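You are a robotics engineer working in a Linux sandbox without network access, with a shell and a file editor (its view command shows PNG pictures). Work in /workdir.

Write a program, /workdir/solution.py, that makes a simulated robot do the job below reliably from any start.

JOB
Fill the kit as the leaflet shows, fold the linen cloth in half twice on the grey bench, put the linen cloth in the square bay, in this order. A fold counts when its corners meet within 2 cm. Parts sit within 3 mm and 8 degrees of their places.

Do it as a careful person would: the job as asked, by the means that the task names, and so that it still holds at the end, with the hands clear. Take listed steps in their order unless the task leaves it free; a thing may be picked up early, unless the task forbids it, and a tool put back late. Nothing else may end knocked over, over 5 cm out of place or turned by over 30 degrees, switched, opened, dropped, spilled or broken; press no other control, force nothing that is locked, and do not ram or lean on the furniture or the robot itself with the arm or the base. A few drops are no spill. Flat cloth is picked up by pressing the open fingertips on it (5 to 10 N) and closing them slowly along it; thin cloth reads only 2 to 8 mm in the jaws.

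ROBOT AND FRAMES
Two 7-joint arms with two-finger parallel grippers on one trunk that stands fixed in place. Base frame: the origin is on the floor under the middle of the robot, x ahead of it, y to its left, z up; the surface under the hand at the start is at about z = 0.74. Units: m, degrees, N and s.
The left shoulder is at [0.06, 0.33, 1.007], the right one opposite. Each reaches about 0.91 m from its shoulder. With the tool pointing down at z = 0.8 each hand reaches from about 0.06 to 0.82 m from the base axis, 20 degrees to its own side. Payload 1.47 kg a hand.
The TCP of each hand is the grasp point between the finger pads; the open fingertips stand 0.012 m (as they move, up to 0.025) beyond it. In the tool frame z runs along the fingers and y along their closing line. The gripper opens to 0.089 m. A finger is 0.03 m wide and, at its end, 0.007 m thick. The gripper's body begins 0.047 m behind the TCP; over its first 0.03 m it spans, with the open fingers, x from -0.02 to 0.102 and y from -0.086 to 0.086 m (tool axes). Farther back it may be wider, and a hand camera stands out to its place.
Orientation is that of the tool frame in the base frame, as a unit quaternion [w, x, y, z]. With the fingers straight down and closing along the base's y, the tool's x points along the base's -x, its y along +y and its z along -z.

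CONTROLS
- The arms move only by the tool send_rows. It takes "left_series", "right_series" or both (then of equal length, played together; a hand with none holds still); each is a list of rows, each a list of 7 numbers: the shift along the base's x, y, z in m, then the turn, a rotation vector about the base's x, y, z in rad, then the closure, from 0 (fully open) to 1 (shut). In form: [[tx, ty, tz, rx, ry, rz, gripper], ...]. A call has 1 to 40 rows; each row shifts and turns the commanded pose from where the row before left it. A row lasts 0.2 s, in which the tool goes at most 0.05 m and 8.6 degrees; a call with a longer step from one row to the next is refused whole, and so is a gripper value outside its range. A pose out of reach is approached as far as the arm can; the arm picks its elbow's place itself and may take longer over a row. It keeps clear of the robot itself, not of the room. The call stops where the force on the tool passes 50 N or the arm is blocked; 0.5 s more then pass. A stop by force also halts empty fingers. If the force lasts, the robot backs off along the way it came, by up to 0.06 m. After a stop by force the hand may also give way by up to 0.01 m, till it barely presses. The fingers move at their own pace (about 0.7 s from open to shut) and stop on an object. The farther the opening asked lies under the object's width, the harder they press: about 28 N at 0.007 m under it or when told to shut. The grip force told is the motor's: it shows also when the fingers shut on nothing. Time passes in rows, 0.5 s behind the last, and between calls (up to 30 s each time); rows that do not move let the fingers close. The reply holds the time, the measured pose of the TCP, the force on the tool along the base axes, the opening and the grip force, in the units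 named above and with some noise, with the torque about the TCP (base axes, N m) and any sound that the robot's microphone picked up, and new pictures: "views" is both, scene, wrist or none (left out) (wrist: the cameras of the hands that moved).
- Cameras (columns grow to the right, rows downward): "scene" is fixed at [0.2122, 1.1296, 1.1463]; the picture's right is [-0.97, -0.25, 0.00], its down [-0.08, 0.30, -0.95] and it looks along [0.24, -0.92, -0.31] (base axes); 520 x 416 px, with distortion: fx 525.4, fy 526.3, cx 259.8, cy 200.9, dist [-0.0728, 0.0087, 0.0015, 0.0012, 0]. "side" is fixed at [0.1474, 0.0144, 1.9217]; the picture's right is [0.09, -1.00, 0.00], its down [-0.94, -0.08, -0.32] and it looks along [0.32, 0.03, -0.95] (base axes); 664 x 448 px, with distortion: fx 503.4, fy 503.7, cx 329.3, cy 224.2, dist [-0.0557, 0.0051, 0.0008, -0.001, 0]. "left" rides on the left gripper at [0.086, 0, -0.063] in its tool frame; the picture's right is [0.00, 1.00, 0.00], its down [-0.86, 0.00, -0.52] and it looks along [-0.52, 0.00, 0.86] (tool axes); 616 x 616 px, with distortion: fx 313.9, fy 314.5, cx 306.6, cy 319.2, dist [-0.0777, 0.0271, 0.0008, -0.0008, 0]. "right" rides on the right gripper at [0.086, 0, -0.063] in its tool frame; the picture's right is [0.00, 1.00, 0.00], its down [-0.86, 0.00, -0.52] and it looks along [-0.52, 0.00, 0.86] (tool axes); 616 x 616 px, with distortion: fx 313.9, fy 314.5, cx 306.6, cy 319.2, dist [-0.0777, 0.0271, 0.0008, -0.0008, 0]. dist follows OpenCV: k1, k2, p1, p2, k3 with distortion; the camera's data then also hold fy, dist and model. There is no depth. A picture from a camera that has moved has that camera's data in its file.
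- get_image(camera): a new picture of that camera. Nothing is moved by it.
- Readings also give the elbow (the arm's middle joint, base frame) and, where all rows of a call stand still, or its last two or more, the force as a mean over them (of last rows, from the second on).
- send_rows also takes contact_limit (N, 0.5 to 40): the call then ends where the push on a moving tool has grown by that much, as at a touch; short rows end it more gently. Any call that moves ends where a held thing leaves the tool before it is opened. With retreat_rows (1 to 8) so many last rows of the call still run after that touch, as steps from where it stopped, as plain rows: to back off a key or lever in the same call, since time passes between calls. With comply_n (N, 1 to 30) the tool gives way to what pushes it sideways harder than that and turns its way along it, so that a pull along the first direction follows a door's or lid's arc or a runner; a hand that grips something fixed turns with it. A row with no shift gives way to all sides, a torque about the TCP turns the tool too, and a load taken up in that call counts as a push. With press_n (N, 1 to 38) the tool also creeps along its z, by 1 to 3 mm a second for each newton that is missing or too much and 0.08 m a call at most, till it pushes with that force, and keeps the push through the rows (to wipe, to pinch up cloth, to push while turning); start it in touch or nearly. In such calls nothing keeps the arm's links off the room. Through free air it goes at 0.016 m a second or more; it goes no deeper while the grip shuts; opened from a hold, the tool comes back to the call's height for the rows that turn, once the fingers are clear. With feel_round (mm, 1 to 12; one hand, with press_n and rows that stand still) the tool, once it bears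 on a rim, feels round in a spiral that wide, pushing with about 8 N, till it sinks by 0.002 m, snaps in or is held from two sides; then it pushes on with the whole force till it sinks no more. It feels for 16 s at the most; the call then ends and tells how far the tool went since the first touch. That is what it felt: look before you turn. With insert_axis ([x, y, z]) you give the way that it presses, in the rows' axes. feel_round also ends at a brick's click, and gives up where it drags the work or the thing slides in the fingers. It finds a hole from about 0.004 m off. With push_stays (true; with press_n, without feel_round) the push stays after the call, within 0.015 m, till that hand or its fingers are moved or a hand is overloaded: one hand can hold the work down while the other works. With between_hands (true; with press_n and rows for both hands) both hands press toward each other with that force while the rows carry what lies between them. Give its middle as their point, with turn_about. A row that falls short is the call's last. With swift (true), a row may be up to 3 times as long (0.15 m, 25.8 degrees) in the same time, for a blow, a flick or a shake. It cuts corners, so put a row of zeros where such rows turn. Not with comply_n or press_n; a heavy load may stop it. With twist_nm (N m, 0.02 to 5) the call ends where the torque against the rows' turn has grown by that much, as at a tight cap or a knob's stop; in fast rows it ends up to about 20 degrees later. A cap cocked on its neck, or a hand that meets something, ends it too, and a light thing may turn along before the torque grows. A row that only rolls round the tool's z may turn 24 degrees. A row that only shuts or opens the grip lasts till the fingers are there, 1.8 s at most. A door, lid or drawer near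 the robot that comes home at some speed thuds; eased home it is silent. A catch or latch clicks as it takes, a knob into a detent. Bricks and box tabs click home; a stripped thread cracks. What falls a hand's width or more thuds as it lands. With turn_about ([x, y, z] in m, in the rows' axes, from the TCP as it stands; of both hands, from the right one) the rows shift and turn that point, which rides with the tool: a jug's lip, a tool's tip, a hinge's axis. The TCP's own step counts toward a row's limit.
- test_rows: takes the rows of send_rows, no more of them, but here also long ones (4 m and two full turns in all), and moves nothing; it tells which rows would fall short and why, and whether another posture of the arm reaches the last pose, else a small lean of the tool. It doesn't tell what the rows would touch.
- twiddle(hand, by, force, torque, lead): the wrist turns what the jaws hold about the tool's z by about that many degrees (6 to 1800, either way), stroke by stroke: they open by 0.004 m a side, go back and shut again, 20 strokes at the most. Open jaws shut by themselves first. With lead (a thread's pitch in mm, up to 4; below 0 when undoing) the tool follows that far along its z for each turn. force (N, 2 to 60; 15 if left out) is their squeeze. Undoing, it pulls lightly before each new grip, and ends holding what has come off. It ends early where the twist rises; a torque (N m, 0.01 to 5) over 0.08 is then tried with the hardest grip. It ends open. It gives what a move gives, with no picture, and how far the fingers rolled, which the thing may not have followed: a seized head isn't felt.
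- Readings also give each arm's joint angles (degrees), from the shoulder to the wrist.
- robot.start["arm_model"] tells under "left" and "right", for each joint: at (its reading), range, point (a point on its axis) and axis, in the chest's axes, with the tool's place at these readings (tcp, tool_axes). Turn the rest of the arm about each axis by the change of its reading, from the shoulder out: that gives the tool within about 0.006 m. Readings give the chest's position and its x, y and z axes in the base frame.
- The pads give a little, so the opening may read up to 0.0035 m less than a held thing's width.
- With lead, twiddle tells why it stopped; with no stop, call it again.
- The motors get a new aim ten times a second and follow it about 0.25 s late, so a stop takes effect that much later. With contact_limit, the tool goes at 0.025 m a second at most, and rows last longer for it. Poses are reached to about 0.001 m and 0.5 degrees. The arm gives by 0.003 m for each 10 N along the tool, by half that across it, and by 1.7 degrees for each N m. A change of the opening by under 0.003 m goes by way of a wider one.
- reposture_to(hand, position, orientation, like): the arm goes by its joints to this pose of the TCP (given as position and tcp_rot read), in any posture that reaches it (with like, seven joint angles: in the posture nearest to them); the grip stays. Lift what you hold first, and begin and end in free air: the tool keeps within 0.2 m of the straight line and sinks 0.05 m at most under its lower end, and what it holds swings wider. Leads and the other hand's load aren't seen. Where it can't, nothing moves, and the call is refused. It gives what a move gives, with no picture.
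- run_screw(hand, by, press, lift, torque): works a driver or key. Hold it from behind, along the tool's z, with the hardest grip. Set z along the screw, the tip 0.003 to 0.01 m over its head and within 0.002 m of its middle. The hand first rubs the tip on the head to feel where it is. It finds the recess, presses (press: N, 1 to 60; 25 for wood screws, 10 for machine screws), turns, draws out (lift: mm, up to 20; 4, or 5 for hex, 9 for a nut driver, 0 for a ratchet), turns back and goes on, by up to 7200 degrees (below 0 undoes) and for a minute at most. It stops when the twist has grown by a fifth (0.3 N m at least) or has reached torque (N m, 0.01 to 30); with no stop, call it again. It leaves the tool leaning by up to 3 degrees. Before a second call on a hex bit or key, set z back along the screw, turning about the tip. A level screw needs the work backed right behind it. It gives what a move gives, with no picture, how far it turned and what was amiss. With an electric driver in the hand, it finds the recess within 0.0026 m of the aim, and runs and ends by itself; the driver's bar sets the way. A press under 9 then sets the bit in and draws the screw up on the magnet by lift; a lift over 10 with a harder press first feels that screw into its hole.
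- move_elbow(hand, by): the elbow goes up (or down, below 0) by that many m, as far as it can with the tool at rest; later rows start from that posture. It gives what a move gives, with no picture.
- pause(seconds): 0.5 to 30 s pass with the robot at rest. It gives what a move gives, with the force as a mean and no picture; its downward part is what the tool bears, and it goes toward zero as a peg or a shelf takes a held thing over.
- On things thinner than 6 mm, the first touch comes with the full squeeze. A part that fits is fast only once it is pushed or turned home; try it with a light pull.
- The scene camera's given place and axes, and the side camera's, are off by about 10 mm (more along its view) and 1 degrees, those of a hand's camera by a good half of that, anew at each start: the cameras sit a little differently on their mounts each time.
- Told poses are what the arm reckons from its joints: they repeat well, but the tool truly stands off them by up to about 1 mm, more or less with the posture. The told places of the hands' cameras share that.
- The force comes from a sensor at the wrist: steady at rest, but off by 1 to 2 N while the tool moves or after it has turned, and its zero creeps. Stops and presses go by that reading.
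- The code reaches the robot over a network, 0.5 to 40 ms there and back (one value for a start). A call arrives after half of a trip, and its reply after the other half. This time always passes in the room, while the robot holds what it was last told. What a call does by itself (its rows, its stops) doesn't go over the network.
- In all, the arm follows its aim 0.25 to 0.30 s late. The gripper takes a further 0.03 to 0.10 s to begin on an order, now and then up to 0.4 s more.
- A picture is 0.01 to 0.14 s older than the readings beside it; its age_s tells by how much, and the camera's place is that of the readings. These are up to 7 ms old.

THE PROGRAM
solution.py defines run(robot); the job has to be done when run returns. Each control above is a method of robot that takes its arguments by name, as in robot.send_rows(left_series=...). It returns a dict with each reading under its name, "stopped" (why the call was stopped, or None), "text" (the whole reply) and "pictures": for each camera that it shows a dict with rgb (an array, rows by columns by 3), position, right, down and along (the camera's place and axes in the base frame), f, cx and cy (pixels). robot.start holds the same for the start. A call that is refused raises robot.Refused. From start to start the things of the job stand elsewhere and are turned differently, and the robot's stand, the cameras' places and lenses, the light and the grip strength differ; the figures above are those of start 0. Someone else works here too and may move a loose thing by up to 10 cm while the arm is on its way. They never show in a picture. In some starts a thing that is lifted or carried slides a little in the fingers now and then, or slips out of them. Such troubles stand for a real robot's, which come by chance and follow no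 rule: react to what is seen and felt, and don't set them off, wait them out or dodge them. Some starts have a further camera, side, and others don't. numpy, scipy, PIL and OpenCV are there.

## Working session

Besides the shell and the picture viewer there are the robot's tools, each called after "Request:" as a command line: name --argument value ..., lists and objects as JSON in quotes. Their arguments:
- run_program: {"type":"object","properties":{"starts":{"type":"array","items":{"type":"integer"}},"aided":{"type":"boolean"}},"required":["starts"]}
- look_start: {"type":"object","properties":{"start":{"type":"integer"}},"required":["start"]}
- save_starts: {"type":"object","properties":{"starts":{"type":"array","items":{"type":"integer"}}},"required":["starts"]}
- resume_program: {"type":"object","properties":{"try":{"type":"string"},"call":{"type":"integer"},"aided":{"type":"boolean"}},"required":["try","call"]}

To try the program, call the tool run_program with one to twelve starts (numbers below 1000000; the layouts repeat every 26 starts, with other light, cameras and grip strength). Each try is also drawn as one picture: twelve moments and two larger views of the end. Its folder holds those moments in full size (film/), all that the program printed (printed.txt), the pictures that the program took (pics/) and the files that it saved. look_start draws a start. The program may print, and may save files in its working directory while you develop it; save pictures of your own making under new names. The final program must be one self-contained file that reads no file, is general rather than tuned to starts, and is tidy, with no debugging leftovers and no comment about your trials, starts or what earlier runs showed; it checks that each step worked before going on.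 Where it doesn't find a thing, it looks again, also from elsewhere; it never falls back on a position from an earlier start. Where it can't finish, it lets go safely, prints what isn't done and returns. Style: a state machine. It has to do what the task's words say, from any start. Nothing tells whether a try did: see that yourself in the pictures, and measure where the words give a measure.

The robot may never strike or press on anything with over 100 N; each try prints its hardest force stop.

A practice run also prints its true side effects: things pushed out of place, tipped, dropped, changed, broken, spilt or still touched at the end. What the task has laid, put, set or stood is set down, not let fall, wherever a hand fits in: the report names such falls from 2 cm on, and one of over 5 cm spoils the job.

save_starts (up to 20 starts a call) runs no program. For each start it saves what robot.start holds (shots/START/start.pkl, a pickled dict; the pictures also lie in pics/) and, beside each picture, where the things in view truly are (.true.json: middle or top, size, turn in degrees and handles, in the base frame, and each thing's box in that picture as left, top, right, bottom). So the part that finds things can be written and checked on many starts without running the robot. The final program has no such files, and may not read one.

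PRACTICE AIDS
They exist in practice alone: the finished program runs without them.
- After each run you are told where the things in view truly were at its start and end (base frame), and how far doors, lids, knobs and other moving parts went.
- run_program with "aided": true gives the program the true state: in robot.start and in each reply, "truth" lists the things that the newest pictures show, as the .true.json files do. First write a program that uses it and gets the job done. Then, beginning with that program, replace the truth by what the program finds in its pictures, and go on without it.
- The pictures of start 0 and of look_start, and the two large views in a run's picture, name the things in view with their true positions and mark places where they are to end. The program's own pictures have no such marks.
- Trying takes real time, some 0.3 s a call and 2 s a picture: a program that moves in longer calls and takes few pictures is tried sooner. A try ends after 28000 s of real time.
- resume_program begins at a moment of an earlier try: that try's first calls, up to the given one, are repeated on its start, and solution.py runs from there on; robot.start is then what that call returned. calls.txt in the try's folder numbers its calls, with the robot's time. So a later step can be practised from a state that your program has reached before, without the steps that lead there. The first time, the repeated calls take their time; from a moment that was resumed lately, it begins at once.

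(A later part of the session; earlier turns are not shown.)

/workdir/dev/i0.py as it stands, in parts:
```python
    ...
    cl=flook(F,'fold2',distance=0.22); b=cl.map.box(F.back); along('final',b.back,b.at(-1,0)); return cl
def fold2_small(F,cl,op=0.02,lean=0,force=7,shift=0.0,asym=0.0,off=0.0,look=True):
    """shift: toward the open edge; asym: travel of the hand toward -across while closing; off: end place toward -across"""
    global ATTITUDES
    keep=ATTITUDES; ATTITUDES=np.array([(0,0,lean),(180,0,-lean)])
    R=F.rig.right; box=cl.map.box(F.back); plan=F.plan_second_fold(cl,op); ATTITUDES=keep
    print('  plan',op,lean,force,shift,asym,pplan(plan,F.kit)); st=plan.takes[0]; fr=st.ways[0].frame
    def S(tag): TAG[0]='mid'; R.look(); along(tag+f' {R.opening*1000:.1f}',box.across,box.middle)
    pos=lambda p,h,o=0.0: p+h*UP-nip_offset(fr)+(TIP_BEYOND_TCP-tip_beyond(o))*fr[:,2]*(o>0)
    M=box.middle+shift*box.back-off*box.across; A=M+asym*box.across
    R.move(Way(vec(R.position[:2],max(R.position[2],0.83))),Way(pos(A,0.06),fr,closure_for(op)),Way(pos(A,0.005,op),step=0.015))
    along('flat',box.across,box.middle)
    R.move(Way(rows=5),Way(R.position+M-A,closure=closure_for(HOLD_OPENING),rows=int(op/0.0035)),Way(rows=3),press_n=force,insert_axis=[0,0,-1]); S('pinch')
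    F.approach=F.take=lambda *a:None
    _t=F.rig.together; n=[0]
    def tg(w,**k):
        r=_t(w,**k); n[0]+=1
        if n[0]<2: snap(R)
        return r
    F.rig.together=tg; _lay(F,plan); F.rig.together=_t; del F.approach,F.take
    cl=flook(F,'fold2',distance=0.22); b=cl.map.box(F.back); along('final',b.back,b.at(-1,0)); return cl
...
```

View /workdir/v/a.png

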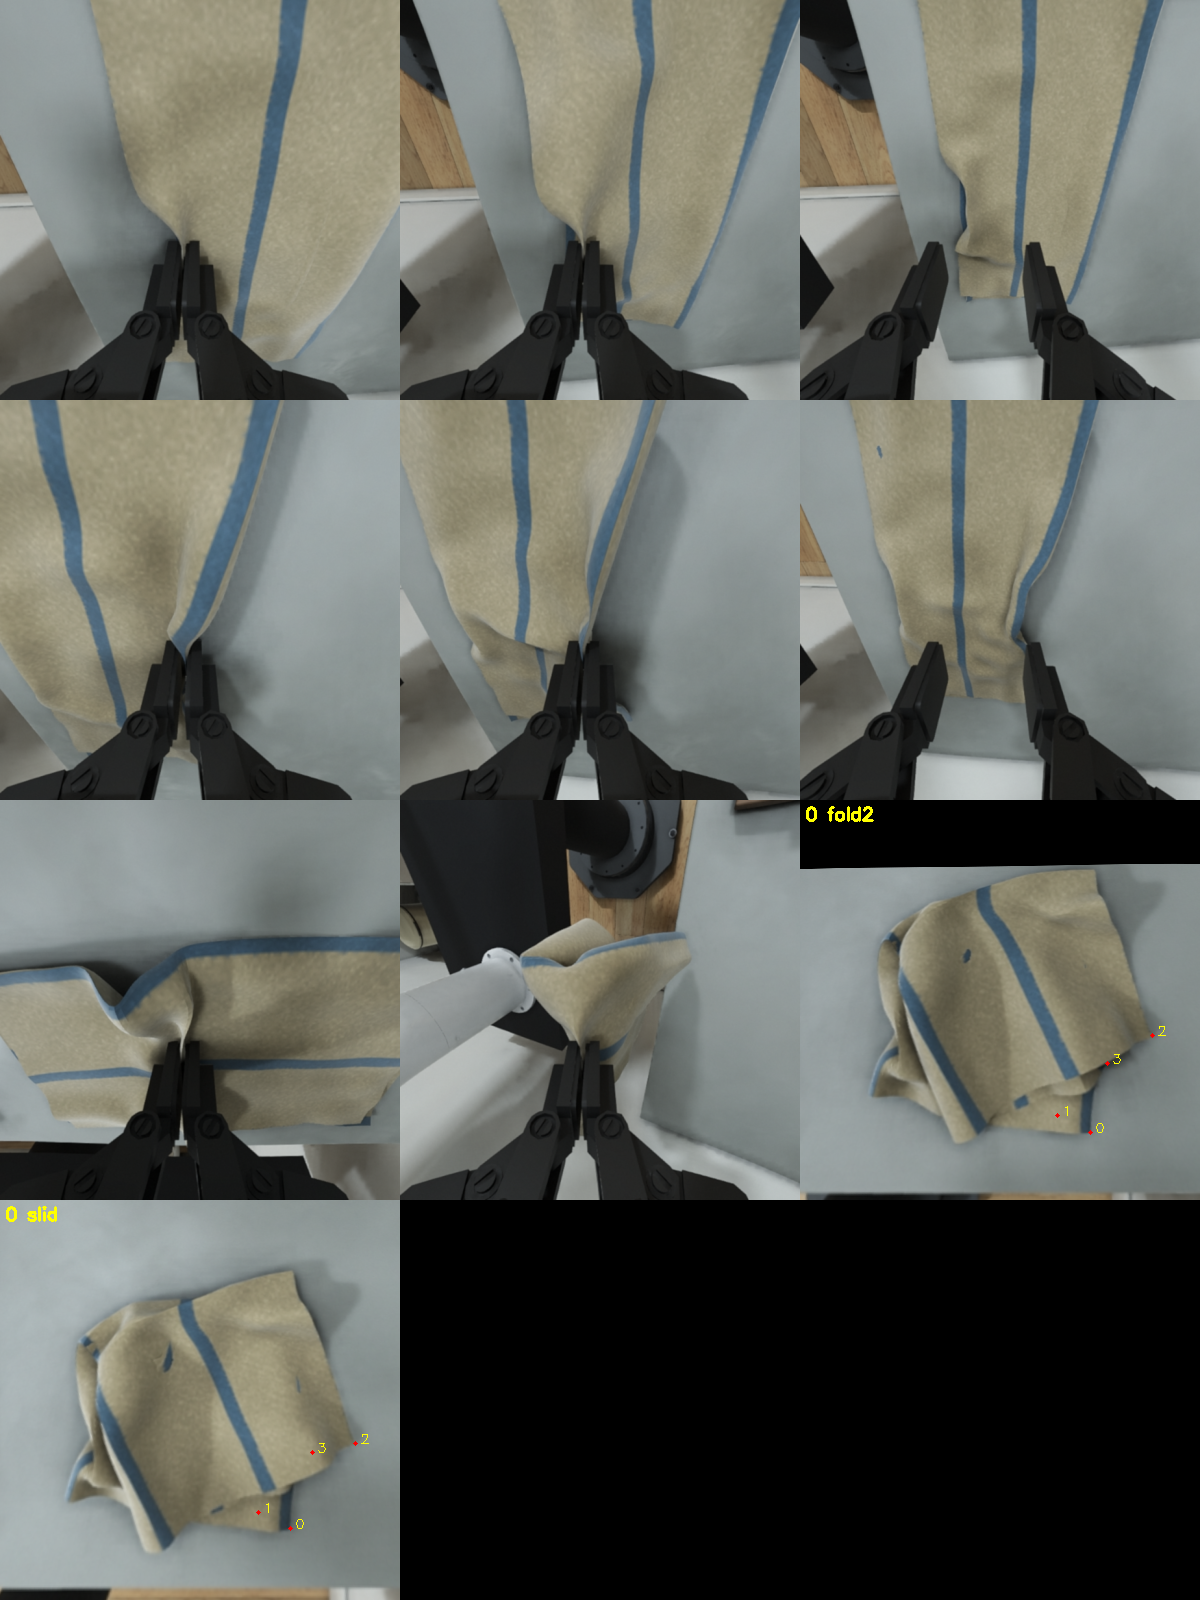

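```bash
cd /workdir && ./ex 032_start0 'fold2_pleat(F,cl,op1=0.04,lift=0.025,op2=0.045,z2=0.006,inset=0.068)'
```

```text
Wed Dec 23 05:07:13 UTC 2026
```

Request:
resume_program --try "032_start0" --call 69 --aided true

```text
start 0: the program ran to its end; ended at 232 s after 38 calls; force stops 0; side effects: none; picture: runs/045_start0/film.png
truly, at the start (base frame, m): green gel jar middle [0.432, 0.355, 0.766], turned -100.0 degrees; blue gel jar middle [0.445, 0.298, 0.766], turned 0.0 degrees; pink gel jar middle [0.364, 0.533, 0.754], turned -78.0 degrees; purple gel jar middle [0.515, 0.377, 0.766], turned 95.0 degrees; beige gel jar middle [0.505, 0.295, 0.766], turned 107.0 degrees; ring mould middle [0.427, 0.523, 0.751], turned 147.0 degrees; mixing beaker middle [0.626, 0.405, 0.772], turned 27.0 degrees; gloss bottle middle [0.385, 0.438, 0.791], turned 125.0 degrees; yellow tint bottle middle [0.377, 0.35, 0.787], turned -49.0 degrees; red tint bottle middle [0.666, 0.339, 0.787], turned 37.0 degrees; small resin bottle middle [0.588, 0.497, 0.787], turned 167.0 degrees; linen cloth middle [0.571, -0.324, 0.76], its own corners [[0.644, -0.424, 0.741], [0.592, -0.345, 0.741], [0.525, -0.253, 0.741], [0.463, -0.361, 0.741]], 25% lying open; grey bench top [0.735, 0.205, 0.74], turned -90.0 degrees; square bay top [0.512, -0.006, 0.757], turned -90.0 degrees; class kit middle [0.512, 0.077, 0.762], turned -90.0 degrees; kit board middle [0.63, 0.175, 0.75], turned -90.0 degrees
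truly, at the end (base frame, m): green gel jar middle [0.432, 0.355, 0.766], turned -100.0 degrees; blue gel jar middle [0.445, 0.298, 0.766], turned 0.0 degrees; pink gel jar middle [0.364, 0.533, 0.754], turned -78.0 degrees; purple gel jar middle [0.515, 0.377, 0.766], turned 95.0 degrees; beige gel jar middle [0.505, 0.295, 0.766], turned 107.0 degrees; ring mould middle [0.427, 0.523, 0.751], turned 147.0 degrees; mixing beaker middle [0.626, 0.405, 0.772], turned 27.0 degrees; gloss bottle middle [0.385, 0.438, 0.791], turned 125.0 degrees; yellow tint bottle middle [0.377, 0.35, 0.787], turned -49.0 degrees; red tint bottle middle [0.666, 0.339, 0.787], turned 37.0 degrees; small resin bottle middle [0.588, 0.497, 0.787], turned 167.0 degrees; linen cloth middle [0.429, -0.254, 0.75], its own corners [[0.438, -0.3, 0.741], [0.402, -0.316, 0.741], [0.405, -0.343, 0.741], [0.294, -0.207, 0.753]], 31% lying open; grey bench top [0.735, 0.205, 0.74], turned -90.0 degrees; square bay top [0.512, -0.006, 0.757], turned -90.0 degrees; class kit middle [0.512, 0.077, 0.762], turned -90.0 degrees; kit board middle [0.63, 0.175, 0.75], turned -90.0 degrees
```

```bash
cd /workdir && H=0.12 ./cshow 045 mid,fold2,slid 3
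```

```text
== 045_start0
fold1 0.5 0.758 z [5, 5, 0, 0] 01:10 02:280 03:274 12:270 13:264 23:6
   area 0.515 box 140x281 [6, 4, 2, 4]
  plan cost 0.0 back -180 n6 end [-0.03 -0.34] [((0, 0, 0), (0, 0, 0))]
   flat     [-141, -131, 139, 133] depth [65, 62, 66, 66] top 18
   edge 2.0 [-136, -118, 122, 125] depth [62, 60, 66, 65] top 20
   lift 2.0 [-139, -117, 119, 126] depth [62, 62, 70, 65] top 35
   over 44.7 [-139, -118, 120, 126] depth [63, 63, 71, 65] top 24
   regrip 2.0 [-140, -105, 104, 127] depth [60, 63, 73, 62] top 31
  mid 2.0 0.18 0.935 z [3, 58, 56, 0] 01:80 02:89 03:127 12:13 13:161 23:168
fold2 0.31 0.782 z [0, 0, 0, 12] 01:39 02:54 03:172 12:27 13:154 23:176
   area 0.282 box 191x154 [0, 58, 46, 23]
   final    [100, 136, 133, 244] depth [35, 51, 78, -58] top 42
```

View /workdir/v/a.png

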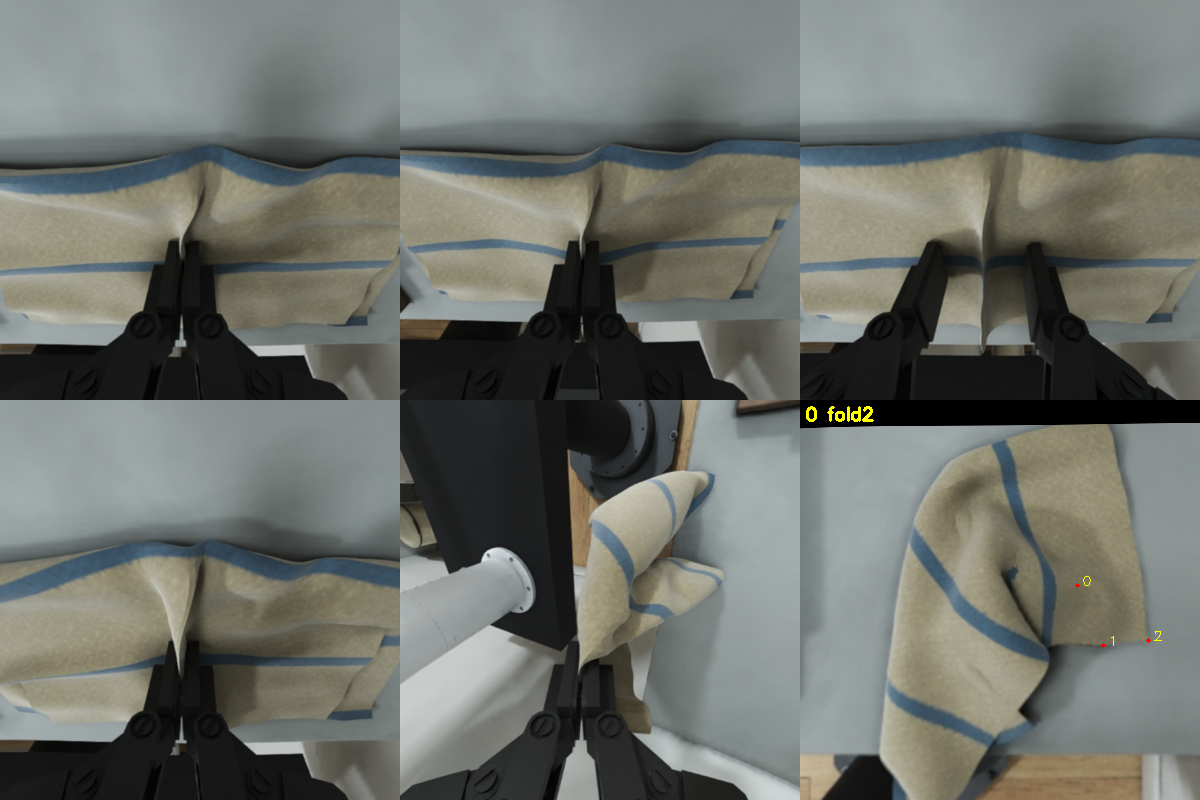

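```bash
cd /workdir && sed -i 's/def fold2_small(F,cl,op=0.02,lean=0,force=7,shift=0.0,asym=0.0,off=0.0,look=True):/def fold2_small(F,cl,op=0.02,lean=0,force=7,shift=0.0,asym=0.0,off=0.0,dwell=10,per=0.0035):/; s/R.move(Way(rows=5),Way(R.position+M-A,closure=closure_for(HOLD_OPENING),rows=int(op\/0.0035)),Way(rows=3),press_n=force,insert_axis=\[0,0,-1\]); S(.pinch.)/R.move(Way(rows=dwell),Way(R.position+M-A,closure=closure_for(HOLD_OPENING),rows=int(op\/per)),Way(rows=3),press_n=force,insert_axis=[0,0,-1]); print("   z",round((R.position+nip_offset(fr))[2]*1000-740,1),R.force[2],R.reading("gripper_force")); S("pinch")/' dev/i0.py && ./ex 032_start0 'fold2_small(F,cl,0.05,force=30)'
```

```text
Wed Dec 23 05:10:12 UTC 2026
```

Request:
resume_program --try "032_start0" --call 69 --aided true

```text
start 0: the program ran to its end; ended at 255 s after 15 calls; force stops 0; side effects: linen is still touched; picture: runs/046_start0/film.png
truly, at the start (base frame, m): green gel jar middle [0.432, 0.355, 0.766], turned -100.0 degrees; blue gel jar middle [0.445, 0.298, 0.766], turned 0.0 degrees; pink gel jar middle [0.364, 0.533, 0.754], turned -78.0 degrees; purple gel jar middle [0.515, 0.377, 0.766], turned 95.0 degrees; beige gel jar middle [0.505, 0.295, 0.766], turned 107.0 degrees; ring mould middle [0.427, 0.523, 0.751], turned 147.0 degrees; mixing beaker middle [0.626, 0.405, 0.772], turned 27.0 degrees; gloss bottle middle [0.385, 0.438, 0.791], turned 125.0 degrees; yellow tint bottle middle [0.377, 0.35, 0.787], turned -49.0 degrees; red tint bottle middle [0.666, 0.339, 0.787], turned 37.0 degrees; small resin bottle middle [0.588, 0.497, 0.787], turned 167.0 degrees; linen cloth middle [0.571, -0.324, 0.76], its own corners [[0.644, -0.424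, 0.741], [0.592, -0.345, 0.741], [0.525, -0.253, 0.741], [0.463, -0.361, 0.741]], 25% lying open; grey bench top [0.735, 0.205, 0.74], turned -90.0 degrees; square bay top [0.512, -0.006, 0.757], turned -90.0 degrees; class kit middle [0.512, 0.077, 0.762], turned -90.0 degrees; kit board middle [0.63, 0.175, 0.75], turned -90.0 degrees
truly, at the end (base frame, m): green gel jar middle [0.432, 0.355, 0.766], turned -100.0 degrees; blue gel jar middle [0.445, 0.298, 0.766], turned 0.0 degrees; pink gel jar middle [0.364, 0.533, 0.754], turned -78.0 degrees; purple gel jar middle [0.515, 0.377, 0.766], turned 95.0 degrees; beige gel jar middle [0.505, 0.295, 0.766], turned 107.0 degrees; ring mould middle [0.427, 0.523, 0.751], turned 147.0 degrees; mixing beaker middle [0.626, 0.405, 0.772], turned 27.0 degrees; gloss bottle middle [0.385, 0.438, 0.791], turned 125.0 degrees; yellow tint bottle middle [0.377, 0.35, 0.787], turned -49.0 degrees; red tint bottle middle [0.666, 0.339, 0.787], turned 37.0 degrees; small resin bottle middle [0.588, 0.497, 0.787], turned 167.0 degrees; linen cloth middle [0.443, -0.282, 0.743], its own corners [[0.383, -0.409, 0.745], [0.385, -0.397, 0.745], [0.384, -0.157, 0.741], [0.384, -0.163, 0.741]], 44% lying open; grey bench top [0.735, 0.205, 0.74], turned -90.0 degrees; square bay top [0.512, -0.006, 0.757], turned -90.0 degrees; class kit middle [0.512, 0.077, 0.762], turned -90.0 degrees; kit board middle [0.63, 0.175, 0.75], turned -90.0 degrees
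```

```bash
cd /workdir && ./ex 032_start0 'fold2_small(F,cl,0.05,force=8,shift=-0.028)'
```

```text
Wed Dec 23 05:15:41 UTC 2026
```

Request:
resume_program --try "032_start0" --call 69 --aided true

```text
start 0: the program ran to its end; ended at 220 s after 29 calls; force stops 0; side effects: none; picture: runs/047_start0/film.png
truly, at the start (base frame, m): green gel jar middle [0.432, 0.355, 0.766], turned -100.0 degrees; blue gel jar middle [0.445, 0.298, 0.766], turned 0.0 degrees; pink gel jar middle [0.364, 0.533, 0.754], turned -78.0 degrees; purple gel jar middle [0.515, 0.377, 0.766], turned 95.0 degrees; beige gel jar middle [0.505, 0.295, 0.766], turned 107.0 degrees; ring mould middle [0.427, 0.523, 0.751], turned 147.0 degrees; mixing beaker middle [0.626, 0.405, 0.772], turned 27.0 degrees; gloss bottle middle [0.385, 0.438, 0.791], turned 125.0 degrees; yellow tint bottle middle [0.377, 0.35, 0.787], turned -49.0 degrees; red tint bottle middle [0.666, 0.339, 0.787], turned 37.0 degrees; small resin bottle middle [0.588, 0.497, 0.787], turned 167.0 degrees; linen cloth middle [0.571, -0.324, 0.76], its own corners [[0.644, -0.424, 0.741], [0.592, -0.345, 0.741], [0.525, -0.253, 0.741], [0.463, -0.361, 0.741]], 25% lying open; grey bench top [0.735, 0.205, 0.74], turned -90.0 degrees; square bay top [0.512, -0.006, 0.757], turned -90.0 degrees; class kit middle [0.512, 0.077, 0.762], turned -90.0 degrees; kit board middle [0.63, 0.175, 0.75], turned -90.0 degrees
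truly, at the end (base frame, m): green gel jar middle [0.432, 0.355, 0.766], turned -100.0 degrees; blue gel jar middle [0.445, 0.298, 0.766], turned 0.0 degrees; pink gel jar middle [0.364, 0.533, 0.754], turned -78.0 degrees; purple gel jar middle [0.515, 0.377, 0.766], turned 95.0 degrees; beige gel jar middle [0.505, 0.295, 0.766], turned 107.0 degrees; ring mould middle [0.427, 0.523, 0.751], turned 147.0 degrees; mixing beaker middle [0.626, 0.405, 0.772], turned 27.0 degrees; gloss bottle middle [0.385, 0.438, 0.791], turned 125.0 degrees; yellow tint bottle middle [0.377, 0.35, 0.787], turned -49.0 degrees; red tint bottle middle [0.666, 0.339, 0.787], turned 37.0 degrees; small resin bottle middle [0.588, 0.497, 0.787], turned 167.0 degrees; linen cloth middle [0.464, -0.28, 0.743], its own corners [[0.374, -0.324, 0.741], [0.394, -0.333, 0.741], [0.399, -0.34, 0.744], [0.402, -0.338, 0.743]], 28% lying open; grey bench top [0.735, 0.205, 0.74], turned -90.0 degrees; square bay top [0.512, -0.006, 0.757], turned -90.0 degrees; class kit middle [0.512, 0.077, 0.762], turned -90.0 degrees; kit board middle [0.63, 0.175, 0.75], turned -90.0 degrees
```

```bash
cd /workdir && H=0.12 ./cshow 04[67] mid,fold2,slid 3
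```

```text
== 046_start0
fold1 0.5 0.758 z [5, 5, 0, 0] 01:10 02:280 03:274 12:270 13:264 23:6
   area 0.515 box 140x281 [6, 4, 2, 4]
  plan 0.05 0 30 0.0 0.0 cost 0.0 back -180 n6 end [-0.04 -0.34] [((0, 0, 0), (0, 0, 0))]
   flat     [-141, -131, 139, 133] depth [65, 62, 66, 66] top 18
   z -37.6 30.3 7.0
   pinch 74.0 [-115, -103, 112, 107] depth [61, 58, 60, 60] top 40
  ! 254.7 ['stopped in row 6 (right hand): the held thing left the tool; the commanded pose is now the measured one']
TROUBLE stopped in row 6 (right hand): the held thing left the tool; the commanded pose is now the measured one
== 047_start0
fold1 0.5 0.758 z [5, 5, 0, 0] 01:10 02:280 03:274 12:270 13:264 23:6
   area 0.514 box 140x281 [7, 4, 2, 4]
  plan 0.05 0 8 -0.028 0.0 cost 0.0 back -180 n6 end [-0.04 -0.34] [((0, 0, 0), (0, 0, 0))]
   flat     [-141, -131, 139, 133] depth [65, 62, 66, 66] top 13
   z 1.5 7.5 12.8
   pinch 2.7 [-133, -118, 118, 112] depth [59, 56, 56, 57] top 28
  mid 2.5 0.09 0.923 z [11, 30, 34, 39] 01:24 02:26 03:29 12:25 13:14 23:16
fold2 0.28 0.761 z [0, 0, 3, 2] 01:22 02:30 03:31 12:9 13:10 23:4
   area 0.279 box 159x140 [13, 13, 10, 4]
   final    [158, 137, 131, 129] depth [58, 64, 70, 68] top 21
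```

View /workdir/v/a.png

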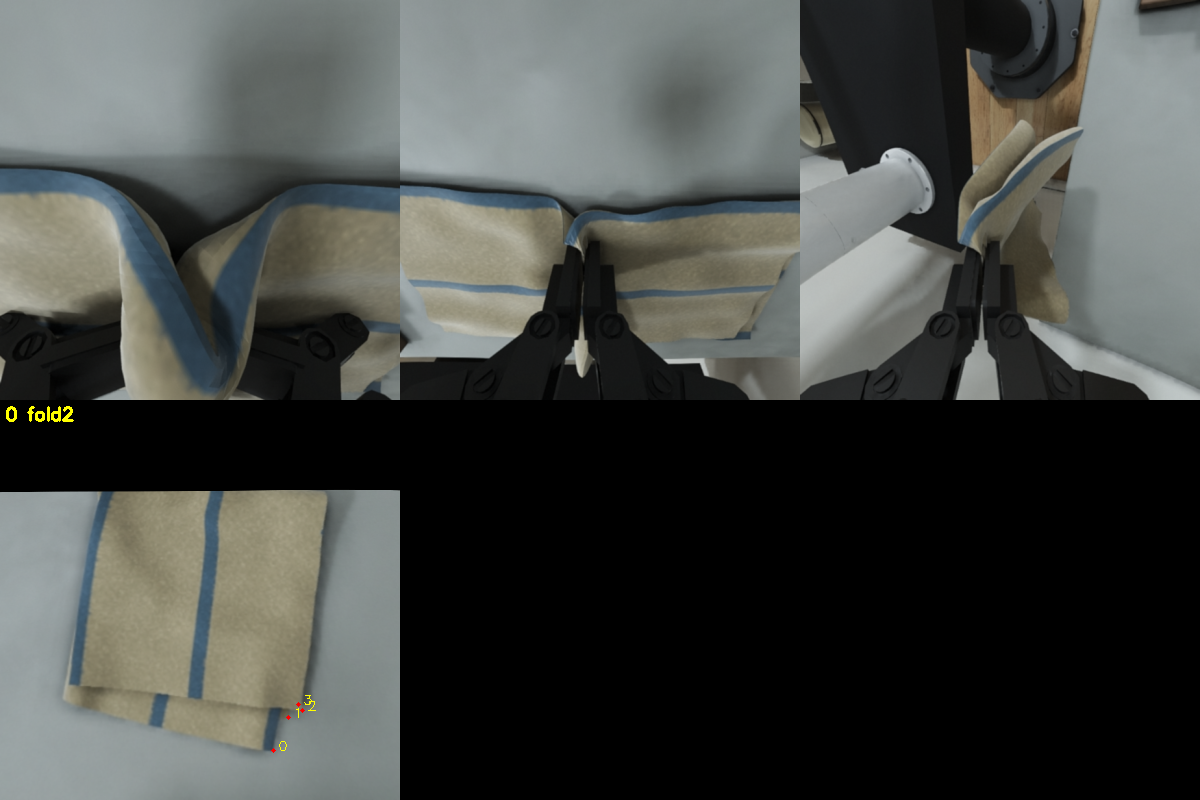

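```bash
cd /workdir && wc -l src/*.py dev/*.py && cat mk.sh rs ex show cshow py && cat src/a_base.py src/b_motion.py
```

```text
    87 src/a_base.py
   268 src/b_motion.py
   107 src/c_camera.py
   231 src/d_kit.py
   241 src/e_parts.py
   173 src/f_plan.py
   181 src/g_filler.py
   169 src/h_cloth.py
   242 src/i_folder.py
   124 src/z_job.py
     2 dev/arm.py
    57 dev/cl0.py
    17 dev/cl1.py
    38 dev/devlib.py
    26 dev/e1.py
    14 dev/e10.py
    27 dev/e2.py
    16 dev/e3.py
    30 dev/e4.py
    15 dev/e5.py
    15 dev/e6.py
    28 dev/e7.py
    22 dev/e8.py
    18 dev/e9.py
    16 dev/f1.py
    19 dev/f2.py
    45 dev/g0.py
    10 dev/g1.py
     7 dev/g2.py
    12 dev/g3.py
    17 dev/g4.py
    12 dev/g5.py
     8 dev/g6.py
    15 dev/g7.py
    14 dev/g8.py
    10 dev/g9.py
    23 dev/h0.py
    99 dev/i0.py
    14 dev/i1.py
     4 dev/i2.py
    43 dev/k1.py
    39 dev/k2.py
    26 dev/kin.py
    49 dev/lib0.py
    23 dev/n1.py
    35 dev/s1.py
    20 dev/s2.py
    24 dev/t_col.py
    35 dev/t_parts.py
    26 dev/t_plan.py
  2793 total
#!/bin/bash
cd /workdir; cat src/*.py dev/devlib.py "$@" > solution.py; python3 -m py_compile solution.py && date
#!/bin/bash
# rs run script : build for a resume
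cd /workdir; grep CAL runs/$1/dev.txt | sed 's/CAL /CAL=/' > /tmp/cal.py; ./mk.sh dev/arm.py dev/cl1.py dev/g0.py dev/h0.py /tmp/cal.py $2
#!/bin/bash
# ex run 'python body' : resume build with a fold-1 look first
cd /workdir; cat > /tmp/ex.py <<F
@guarded
def run(robot):
    rig,F=resumed(robot); truebox(F); cl=flook(F,'fold1',distance=0.27); R=rig.right
    $2
F
./rs $1 "dev/i0.py /tmp/ex.py"
#!/bin/bash
# show [run] : dev.txt and a sheet of all logged views
cd /workdir; r=${1:-$(ls runs | tail -1)}; cut -c1-260 runs/$r/dev.txt
cat > /tmp/show.py <<F
from off import *
V=views('$r'); V=V[${2:-0}:]; ims=[]
for v in V:
    im=v.rgb.copy(); cv2.putText(im,v.tag+' '+v.hand.side,(5,25),0,0.9,(255,255,0),2); ims.append(im)
save('a',ims,${3:-4},${4:-390})
F
rm -f v/a.png; ./py /tmp/show.py
#!/bin/bash
# cshow runprefix tags cols : dev.txt and top views
cd /workdir; cat > /tmp/cshow.py <<F
from off import *
ims=[]
for r in sorted(glob.glob('runs/$1*'),key=lambda r:(r[:8],int(r.split('start')[1]))):
    r=r[5:]; print('==',r); print(''.join(l[:${W:-200}].rstrip()+'\n' for l in open(f'runs/{r}/dev.txt') if not l.startswith(('score','kit','CAL'))),end='')
    for t in '$2'.split(','):
        V=views(r,[t])
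        if not V: continue
        if t=="mid": 
            for v in V: ims.append(cv2.resize(v.rgb,(400,400),interpolation=cv2.INTER_AREA))
            continue
        for i in range(0,len(V),3):
            v=V[i+1]; c=np.array(v.truth['linen cloth']['own_corners']); c=np.array(v.truth['linen cloth']['centre'])
            im=top(v,c,${H:-0.2},${H:-0.2}/200); cv2.putText(im,r.split('start')[1]+' '+t,(5,20),0,0.6,(255,255,0),2); ims.append(im)
if ims: save('a',ims,${3:-4})
F
rm -f v/a.png; ./py /tmp/cshow.py
#!/bin/bash
cd /workdir; PYTHONPATH=$PYTHONPATH:/workdir python3 "$@"
"""Fill the class kit, fold the linen cloth twice and lay it in the square bay.

The job runs as a state machine (class Job, at the end).  Everything is found
with the two hand cameras, which are first calibrated on the kit's pockets.
Lengths are in metres and angles in degrees unless a name says otherwise.
"""
import itertools
from collections import Counter
from dataclasses import dataclass, replace
from enum import Enum, auto
from functools import cached_property, lru_cache

import cv2
import numpy as np
from scipy import ndimage
from scipy.optimize import least_squares
from scipy.spatial.transform import Rotation


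class Trouble(Exception):
    """A step did not work; the state machine decides what follows."""


# --------------------------------------------------------------------------
# Geometry
# --------------------------------------------------------------------------

UP = np.array([0.0, 0.0, 1.0])
TOOL_DOWN = np.diag([-1.0, 1.0, -1.0])


def vec(*parts):
    return np.hstack(parts).astype(float)


def norm(v):
    return np.linalg.norm(v, axis=-1)


def unit(v):
    v = np.asarray(v, float)
    return v / np.maximum(norm(v), 1e-12)[..., None]


def wrap(angle):
    return (angle + 180.0) % 360.0 - 180.0


def bearing(v):
    return np.degrees(np.arctan2(v[..., 1], v[..., 0]))


def heading(angle):
    return np.array([np.cos(np.radians(angle)), np.sin(np.radians(angle)), 0.0])


def angle_between(a, b):
    return np.degrees(np.arccos(np.clip(unit(a) @ unit(b), -1.0, 1.0)))


def turn(axis, angle):
    return from_rotvec(unit(axis) * np.radians(angle))


def from_rotvec(v):
    return cv2.Rodrigues(np.asarray(v, float))[0]


def to_rotvec(matrix):
    return Rotation.from_matrix(matrix).as_rotvec()


def swing(a, b):
    """Rotation vector of the least turn that takes direction a to direction b."""
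    return unit(np.cross(a, b)) * np.radians(angle_between(a, b))


def tool_frame(yaw, lean=0.0):
    """Fingers down with the camera toward -heading(yaw); lean tips them under the camera."""
    return turn(UP, yaw) @ turn([0, 1, 0], lean) @ TOOL_DOWN


def yaw_and_swing(frame):
    tip = swing(-UP, frame[:, 2])
    return bearing(-(from_rotvec(-tip) @ frame)[:, 0]), tip


# --------------------------------------------------------------------------
# Arms
# --------------------------------------------------------------------------

FULL_OPENING = 0.0887
TIP_BEYOND_TCP = 0.025
WRIST_BEHIND_TCP = 0.247
WRIST_OFFSET = 0.076
WRIST_RANGE = (0.165, 0.640)
ROW_SHIFT = 0.04
ROW_TURN = 8.0
ROWS_PER_CALL = 40


def closure_for(opening):
    return float(np.clip(1.0 - opening / FULL_OPENING, 0.0, 1.0))


def tip_beyond(opening):
    """The fingers swing: the wider they stand, the less they reach beyond the TCP."""
    return TIP_BEYOND_TCP - 9.3 * (opening / 2 - 0.007) ** 2


def gripper_boxes(opening):
    """The gripper as boxes in the tool frame, each as its low and its high corner."""
    half, tip = opening / 2, tip_beyond(opening)
    finger = [((-0.0155, half, tip - 0.010), (0.0155, half + 0.0075, tip)),
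              ((-0.0160, half, tip - 0.050), (0.0160, half + 0.0135, tip - 0.010)),
              ((-0.0160, half, tip - 0.058), (0.0160, half + 0.0300, tip - 0.044)),
              ((-0.0160, half, tip - 0.100), (0.0160, half + 0.0500, tip - 0.056))]
    mirrored = [((low[0], -high[1], low[2]), (high[0], -low[1], high[2])) for low, high in finger]
    body = [((-0.024, -0.052, -0.080), (0.024, 0.052, -0.046)),
            ((-0.057, -0.052, -0.250), (0.060, 0.052, -0.078)),
            ((0.060, -0.026, -0.120), (0.106, 0.026, -0.060))]
    return np.array(finger + mirrored + body)


def gripper_points(position, frame, opening):
    boxes = gripper_boxes(opening)
    shares = np.array(list(itertools.product((0, 0.25, 0.5, 0.75, 1), (0, 0.5, 1), (0, 0.5, 1))))
    return position + (boxes[:, :1] + shares * (boxes[:, 1:] - boxes[:, :1])).reshape(-1, 3) @ frame.T


class Chain:
    """An arm's joints, from the model that the robot tells at the start."""

    def __init__(self, model, chest):
        self.rest = vec(model["at"])
        self.points = np.array(model["point"]) + vec(chest)
        self.axes = unit(model["axis"])
        self.limits = np.array(model["range"]).T
        self.tcp, self.frame = vec(model["tcp"]) + vec(chest), np.array(model["tool_axes"]).T

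    def pose(self, angles):
        """Place and frame of the tool, and point and axis of each joint."""
        frame, shift, points, axes = np.eye(3), np.zeros(3), [], []
        for point, axis, angle in zip(self.points, self.axes, angles - self.rest):
            points.append(frame @ point + shift)
            axes.append(frame @ axis)
            frame = frame @ turn(axis, angle)
            shift = points[-1] - frame @ point
        return frame @ self.tcp + shift, frame @ self.frame, np.array(points), np.array(axes)

    def solve(self, position, frame, angles, free=np.ones(7)):
        """Joint angles for a pose, found from the given ones; None if there are none."""
        for _ in range(60):
            at, turned, points, axes = self.pose(angles)
            error = vec(position - at, 0.3 * to_rotvec(frame @ turned.T))
            if norm(error) < 1e-3:
                return angles
            jacobian = np.vstack([np.cross(axes, at - points).T, 0.3 * axes.T]) * free
            step = jacobian.T @ np.linalg.solve(jacobian @ jacobian.T + 1e-4 * np.eye(6), error)
            angles = np.clip(angles + np.degrees(step) * min(1.0, 0.3 / (abs(step).max() + 1e-9)), *self.limits)
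        return None

    def elbow(self, angles):
        return self.pose(angles)[2][2]


@dataclass
class Way:
    """A waypoint; what is left out stays as it is."""
    position: np.ndarray = None
    frame: np.ndarray = None
    closure: float = None
    step: float = ROW_SHIFT
    rows: int = 1


class Hand:
    """One arm with its gripper and camera; keeps track of the commanded pose."""

    def __init__(self, rig, side):
        self.rig, self.side = rig, side
        model = rig.state["arm_model"][side]
        self.chain = Chain(model, rig.state["chest position"])
        self.shoulder = self.chain.points[0]
        self.mirror = np.sign(self.chain.axes[0, 2])
        self.closure = closure_for(self.opening)
        self.mount_error, self.colour_cast = np.zeros(6), np.zeros(2)
        self.resync()

    def reading(self, name):
        return np.array(self.rig.state[f"{self.side}_{name}"], float)

    @property
    def opening(self):
        return float(self.reading("opening"))

    @property
    def force(self):
        return self.reading("contact_force")

    def measured(self):
        w, x, y, z = self.reading("tcp_rot")
        return self.reading("position"), Rotation.from_quat([x, y, z, w]).as_matrix()

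    def resync(self):
        self.position, self.frame = self.measured()

    def azimuth(self, position, frame):
        return bearing(position - WRIST_BEHIND_TCP * frame[:, 2] - self.shoulder)

    def roll(self, position, frame):
        """How far a pose turns the last joint from the middle of its range."""
        return wrap(yaw_and_swing(frame)[0] - self.azimuth(position, frame) - 180.0)

    def reach_margin(self, position, frame):
        """Distance by which a pose lies inside the arm's range."""
        along = frame[:, 2]
        arm = position - WRIST_BEHIND_TCP * along - self.shoulder
        ahead = arm @ along
        span = np.hypot(ahead, norm(arm - ahead * along) - WRIST_OFFSET)
        return min(span - WRIST_RANGE[0], WRIST_RANGE[1] - span)

    def can_take(self, position, frame, margin=0.0):
        return self.reach_margin(position, frame) > margin and abs(self.roll(position, frame)) < 160.0

    def within_reach(self, way, margin=0.02):
        """The waypoint, drawn in or out as far as the arm's range asks."""
        outward = heading(bearing(way.position - self.shoulder))
        for shift in sorted(np.arange(-0.3, 0.2, 0.01), key=abs):
            if self.reach_margin(way.position + shift * outward, way.frame) > margin:
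                return replace(way, position=way.position + shift * outward)
        raise Trouble("a pose was out of reach")

    def legs(self, ways):
        """Start and end of each leg, with yaws unwound so that the last joint stays in range."""
        yaw, tip = yaw_and_swing(self.frame)
        middle = self.azimuth(self.position, self.frame) - 180.0
        guess = middle - self.mirror * self.reading("joint angles")[6]
        here = vec(self.position, guess + wrap(yaw - guess), tip, self.closure)
        frame, legs = self.frame, []
        for way in ways:
            there = here.copy()
            if way.position is not None:
                there[:3] = way.position
            if way.frame is not None:
                frame = way.frame
                yaw, there[4:7] = yaw_and_swing(frame)
                middle += wrap(self.azimuth(there[:3], frame) - 180.0 - middle)
                there[3] = middle + wrap(yaw - middle)
            if way.closure is not None:
                there[7] = way.closure
            turned = abs(there[3] - here[3]) + np.degrees(norm(there[4:7] - here[4:7]))
            count = max(way.rows, norm(there[:3] - here[:3]) / way.step, turned / ROW_TURN)
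            legs.append((here, there, int(np.ceil(count - 1e-6))))
            here = there
        return legs

    def rows(self, legs):
        """Rows for send_rows, each with the commanded pose it leads to."""
        position, frame, rows = self.position, self.frame, []
        for here, there, count in legs:
            for share in np.arange(1, count + 1) / count:
                at = here + (there - here) * share
                new_frame = from_rotvec(at[4:7]) @ tool_frame(at[3])
                row = vec(at[:3] - position, to_rotvec(new_frame @ frame.T), np.clip(at[7], 0.0, 1.0))
                position, frame = at[:3], new_frame
                rows.append((row.tolist(), position, frame))
        return rows

    def move(self, *ways, **options):
        return self.rig.play({self: self.rows(self.legs(ways))}, **options)

    def easy_posture(self, position, frame):
        """Joint angles for a pose, with the elbow high and not outside the shoulder."""
        def awkwardness(angles):
            elbow = self.chain.elbow(angles) - self.shoulder
            return 4.0 * max(0.0, -self.mirror * elbow[1]) + abs(angles[2]) / 1000.0

        azimuth, roll = self.azimuth(position, frame), self.roll(position, frame)
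        postures = []
        for twist in (0.0, -20.0, 20.0, -40.0, 40.0):
            guess = vec(self.mirror * azimuth - twist, 0, twist, 90, 0, 80, -self.mirror * roll)
            postures.append(self.chain.solve(position, frame, guess, free=vec(1, 1, 0, 1, 1, 1, 1)))
        return min((angles for angles in postures if angles is not None), key=awkwardness, default=None)

    def travel(self, way):
        """A long move through free air that ends in an easy posture."""
        angles = self.easy_posture(way.position, way.frame)
        if angles is None:
            raise Trouble("a pose was out of reach")
        x, y, z, w = Rotation.from_matrix(way.frame).as_quat()
        try:
            reply = self.rig.note(self.rig.robot.reposture_to(
                hand=self.side, position=way.position.tolist(), orientation=[w, x, y, z], like=angles.tolist()))
        except self.rig.robot.Refused as refusal:
            raise Trouble(f"move refused: {refusal}") from None
        self.resync()
        if reply["stopped"]:
            raise Trouble(reply["stopped"])

    def feasible(self, *ways):
        rows = [row for row, _, _ in self.rows(self.legs(ways))][:ROWS_PER_CALL]
        reply = self.rig.robot.test_rows(**{f"{self.side}_series": rows})
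        return "would fall short" not in reply["text"]

    def look(self):
        self.rig.wait(0.5)
        reply = self.rig.note(self.rig.robot.get_image(camera=self.side))
        return View(reply["pictures"][self.side], self)


class Rig:
    """The robot with its latest readings."""

    def __init__(self, robot):
        self.robot = robot
        self.state = dict(robot.start)
        self.left, self.right = Hand(self, "left"), Hand(self, "right")

    def note(self, reply):
        self.state.update(reply)
        return reply

    def wait(self, seconds):
        self.note(self.robot.pause(seconds=seconds))

    def together(self, ways, **options):
        """Move the hands so that each passes its waypoints at the same moments as the other."""
        legs = {hand: hand.legs(own) for hand, own in ways.items()}
        counts = np.max([[leg[2] for leg in own] for own in legs.values()], 0)
        return self.play({hand: hand.rows([(*leg[:2], count) for leg, count in zip(own, counts)])
                          for hand, own in legs.items()}, **options)

    def play(self, plans, **options):
        """Send the rows.  True where a touch that was asked for ended the move."""
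        for first in range(0, len(next(iter(plans.values()))), ROWS_PER_CALL):
            part = {hand: rows[first:first + ROWS_PER_CALL] for hand, rows in plans.items()}
            series = {f"{hand.side}_series": [row[0] for row in rows] for hand, rows in part.items()}
            try:
                reply = self.note(self.robot.send_rows(views="none", **series, **options))
            except self.robot.Refused as refusal:
                raise Trouble(f"move refused: {refusal}") from None
            short = "out of reach" in reply["text"]
            for hand, rows in part.items():
                row, hand.position, hand.frame = rows[-1]
                hand.closure = row[6]
                if reply["stopped"] or short or "press_n" in options:
                    hand.resync()
            if reply["stopped"] and ("as much as was asked" in reply["stopped"] or "feel_round" in options):
                return True
            if reply["stopped"] or short:
                raise Trouble(reply["stopped"] or "a pose was out of reach")
        return False
```

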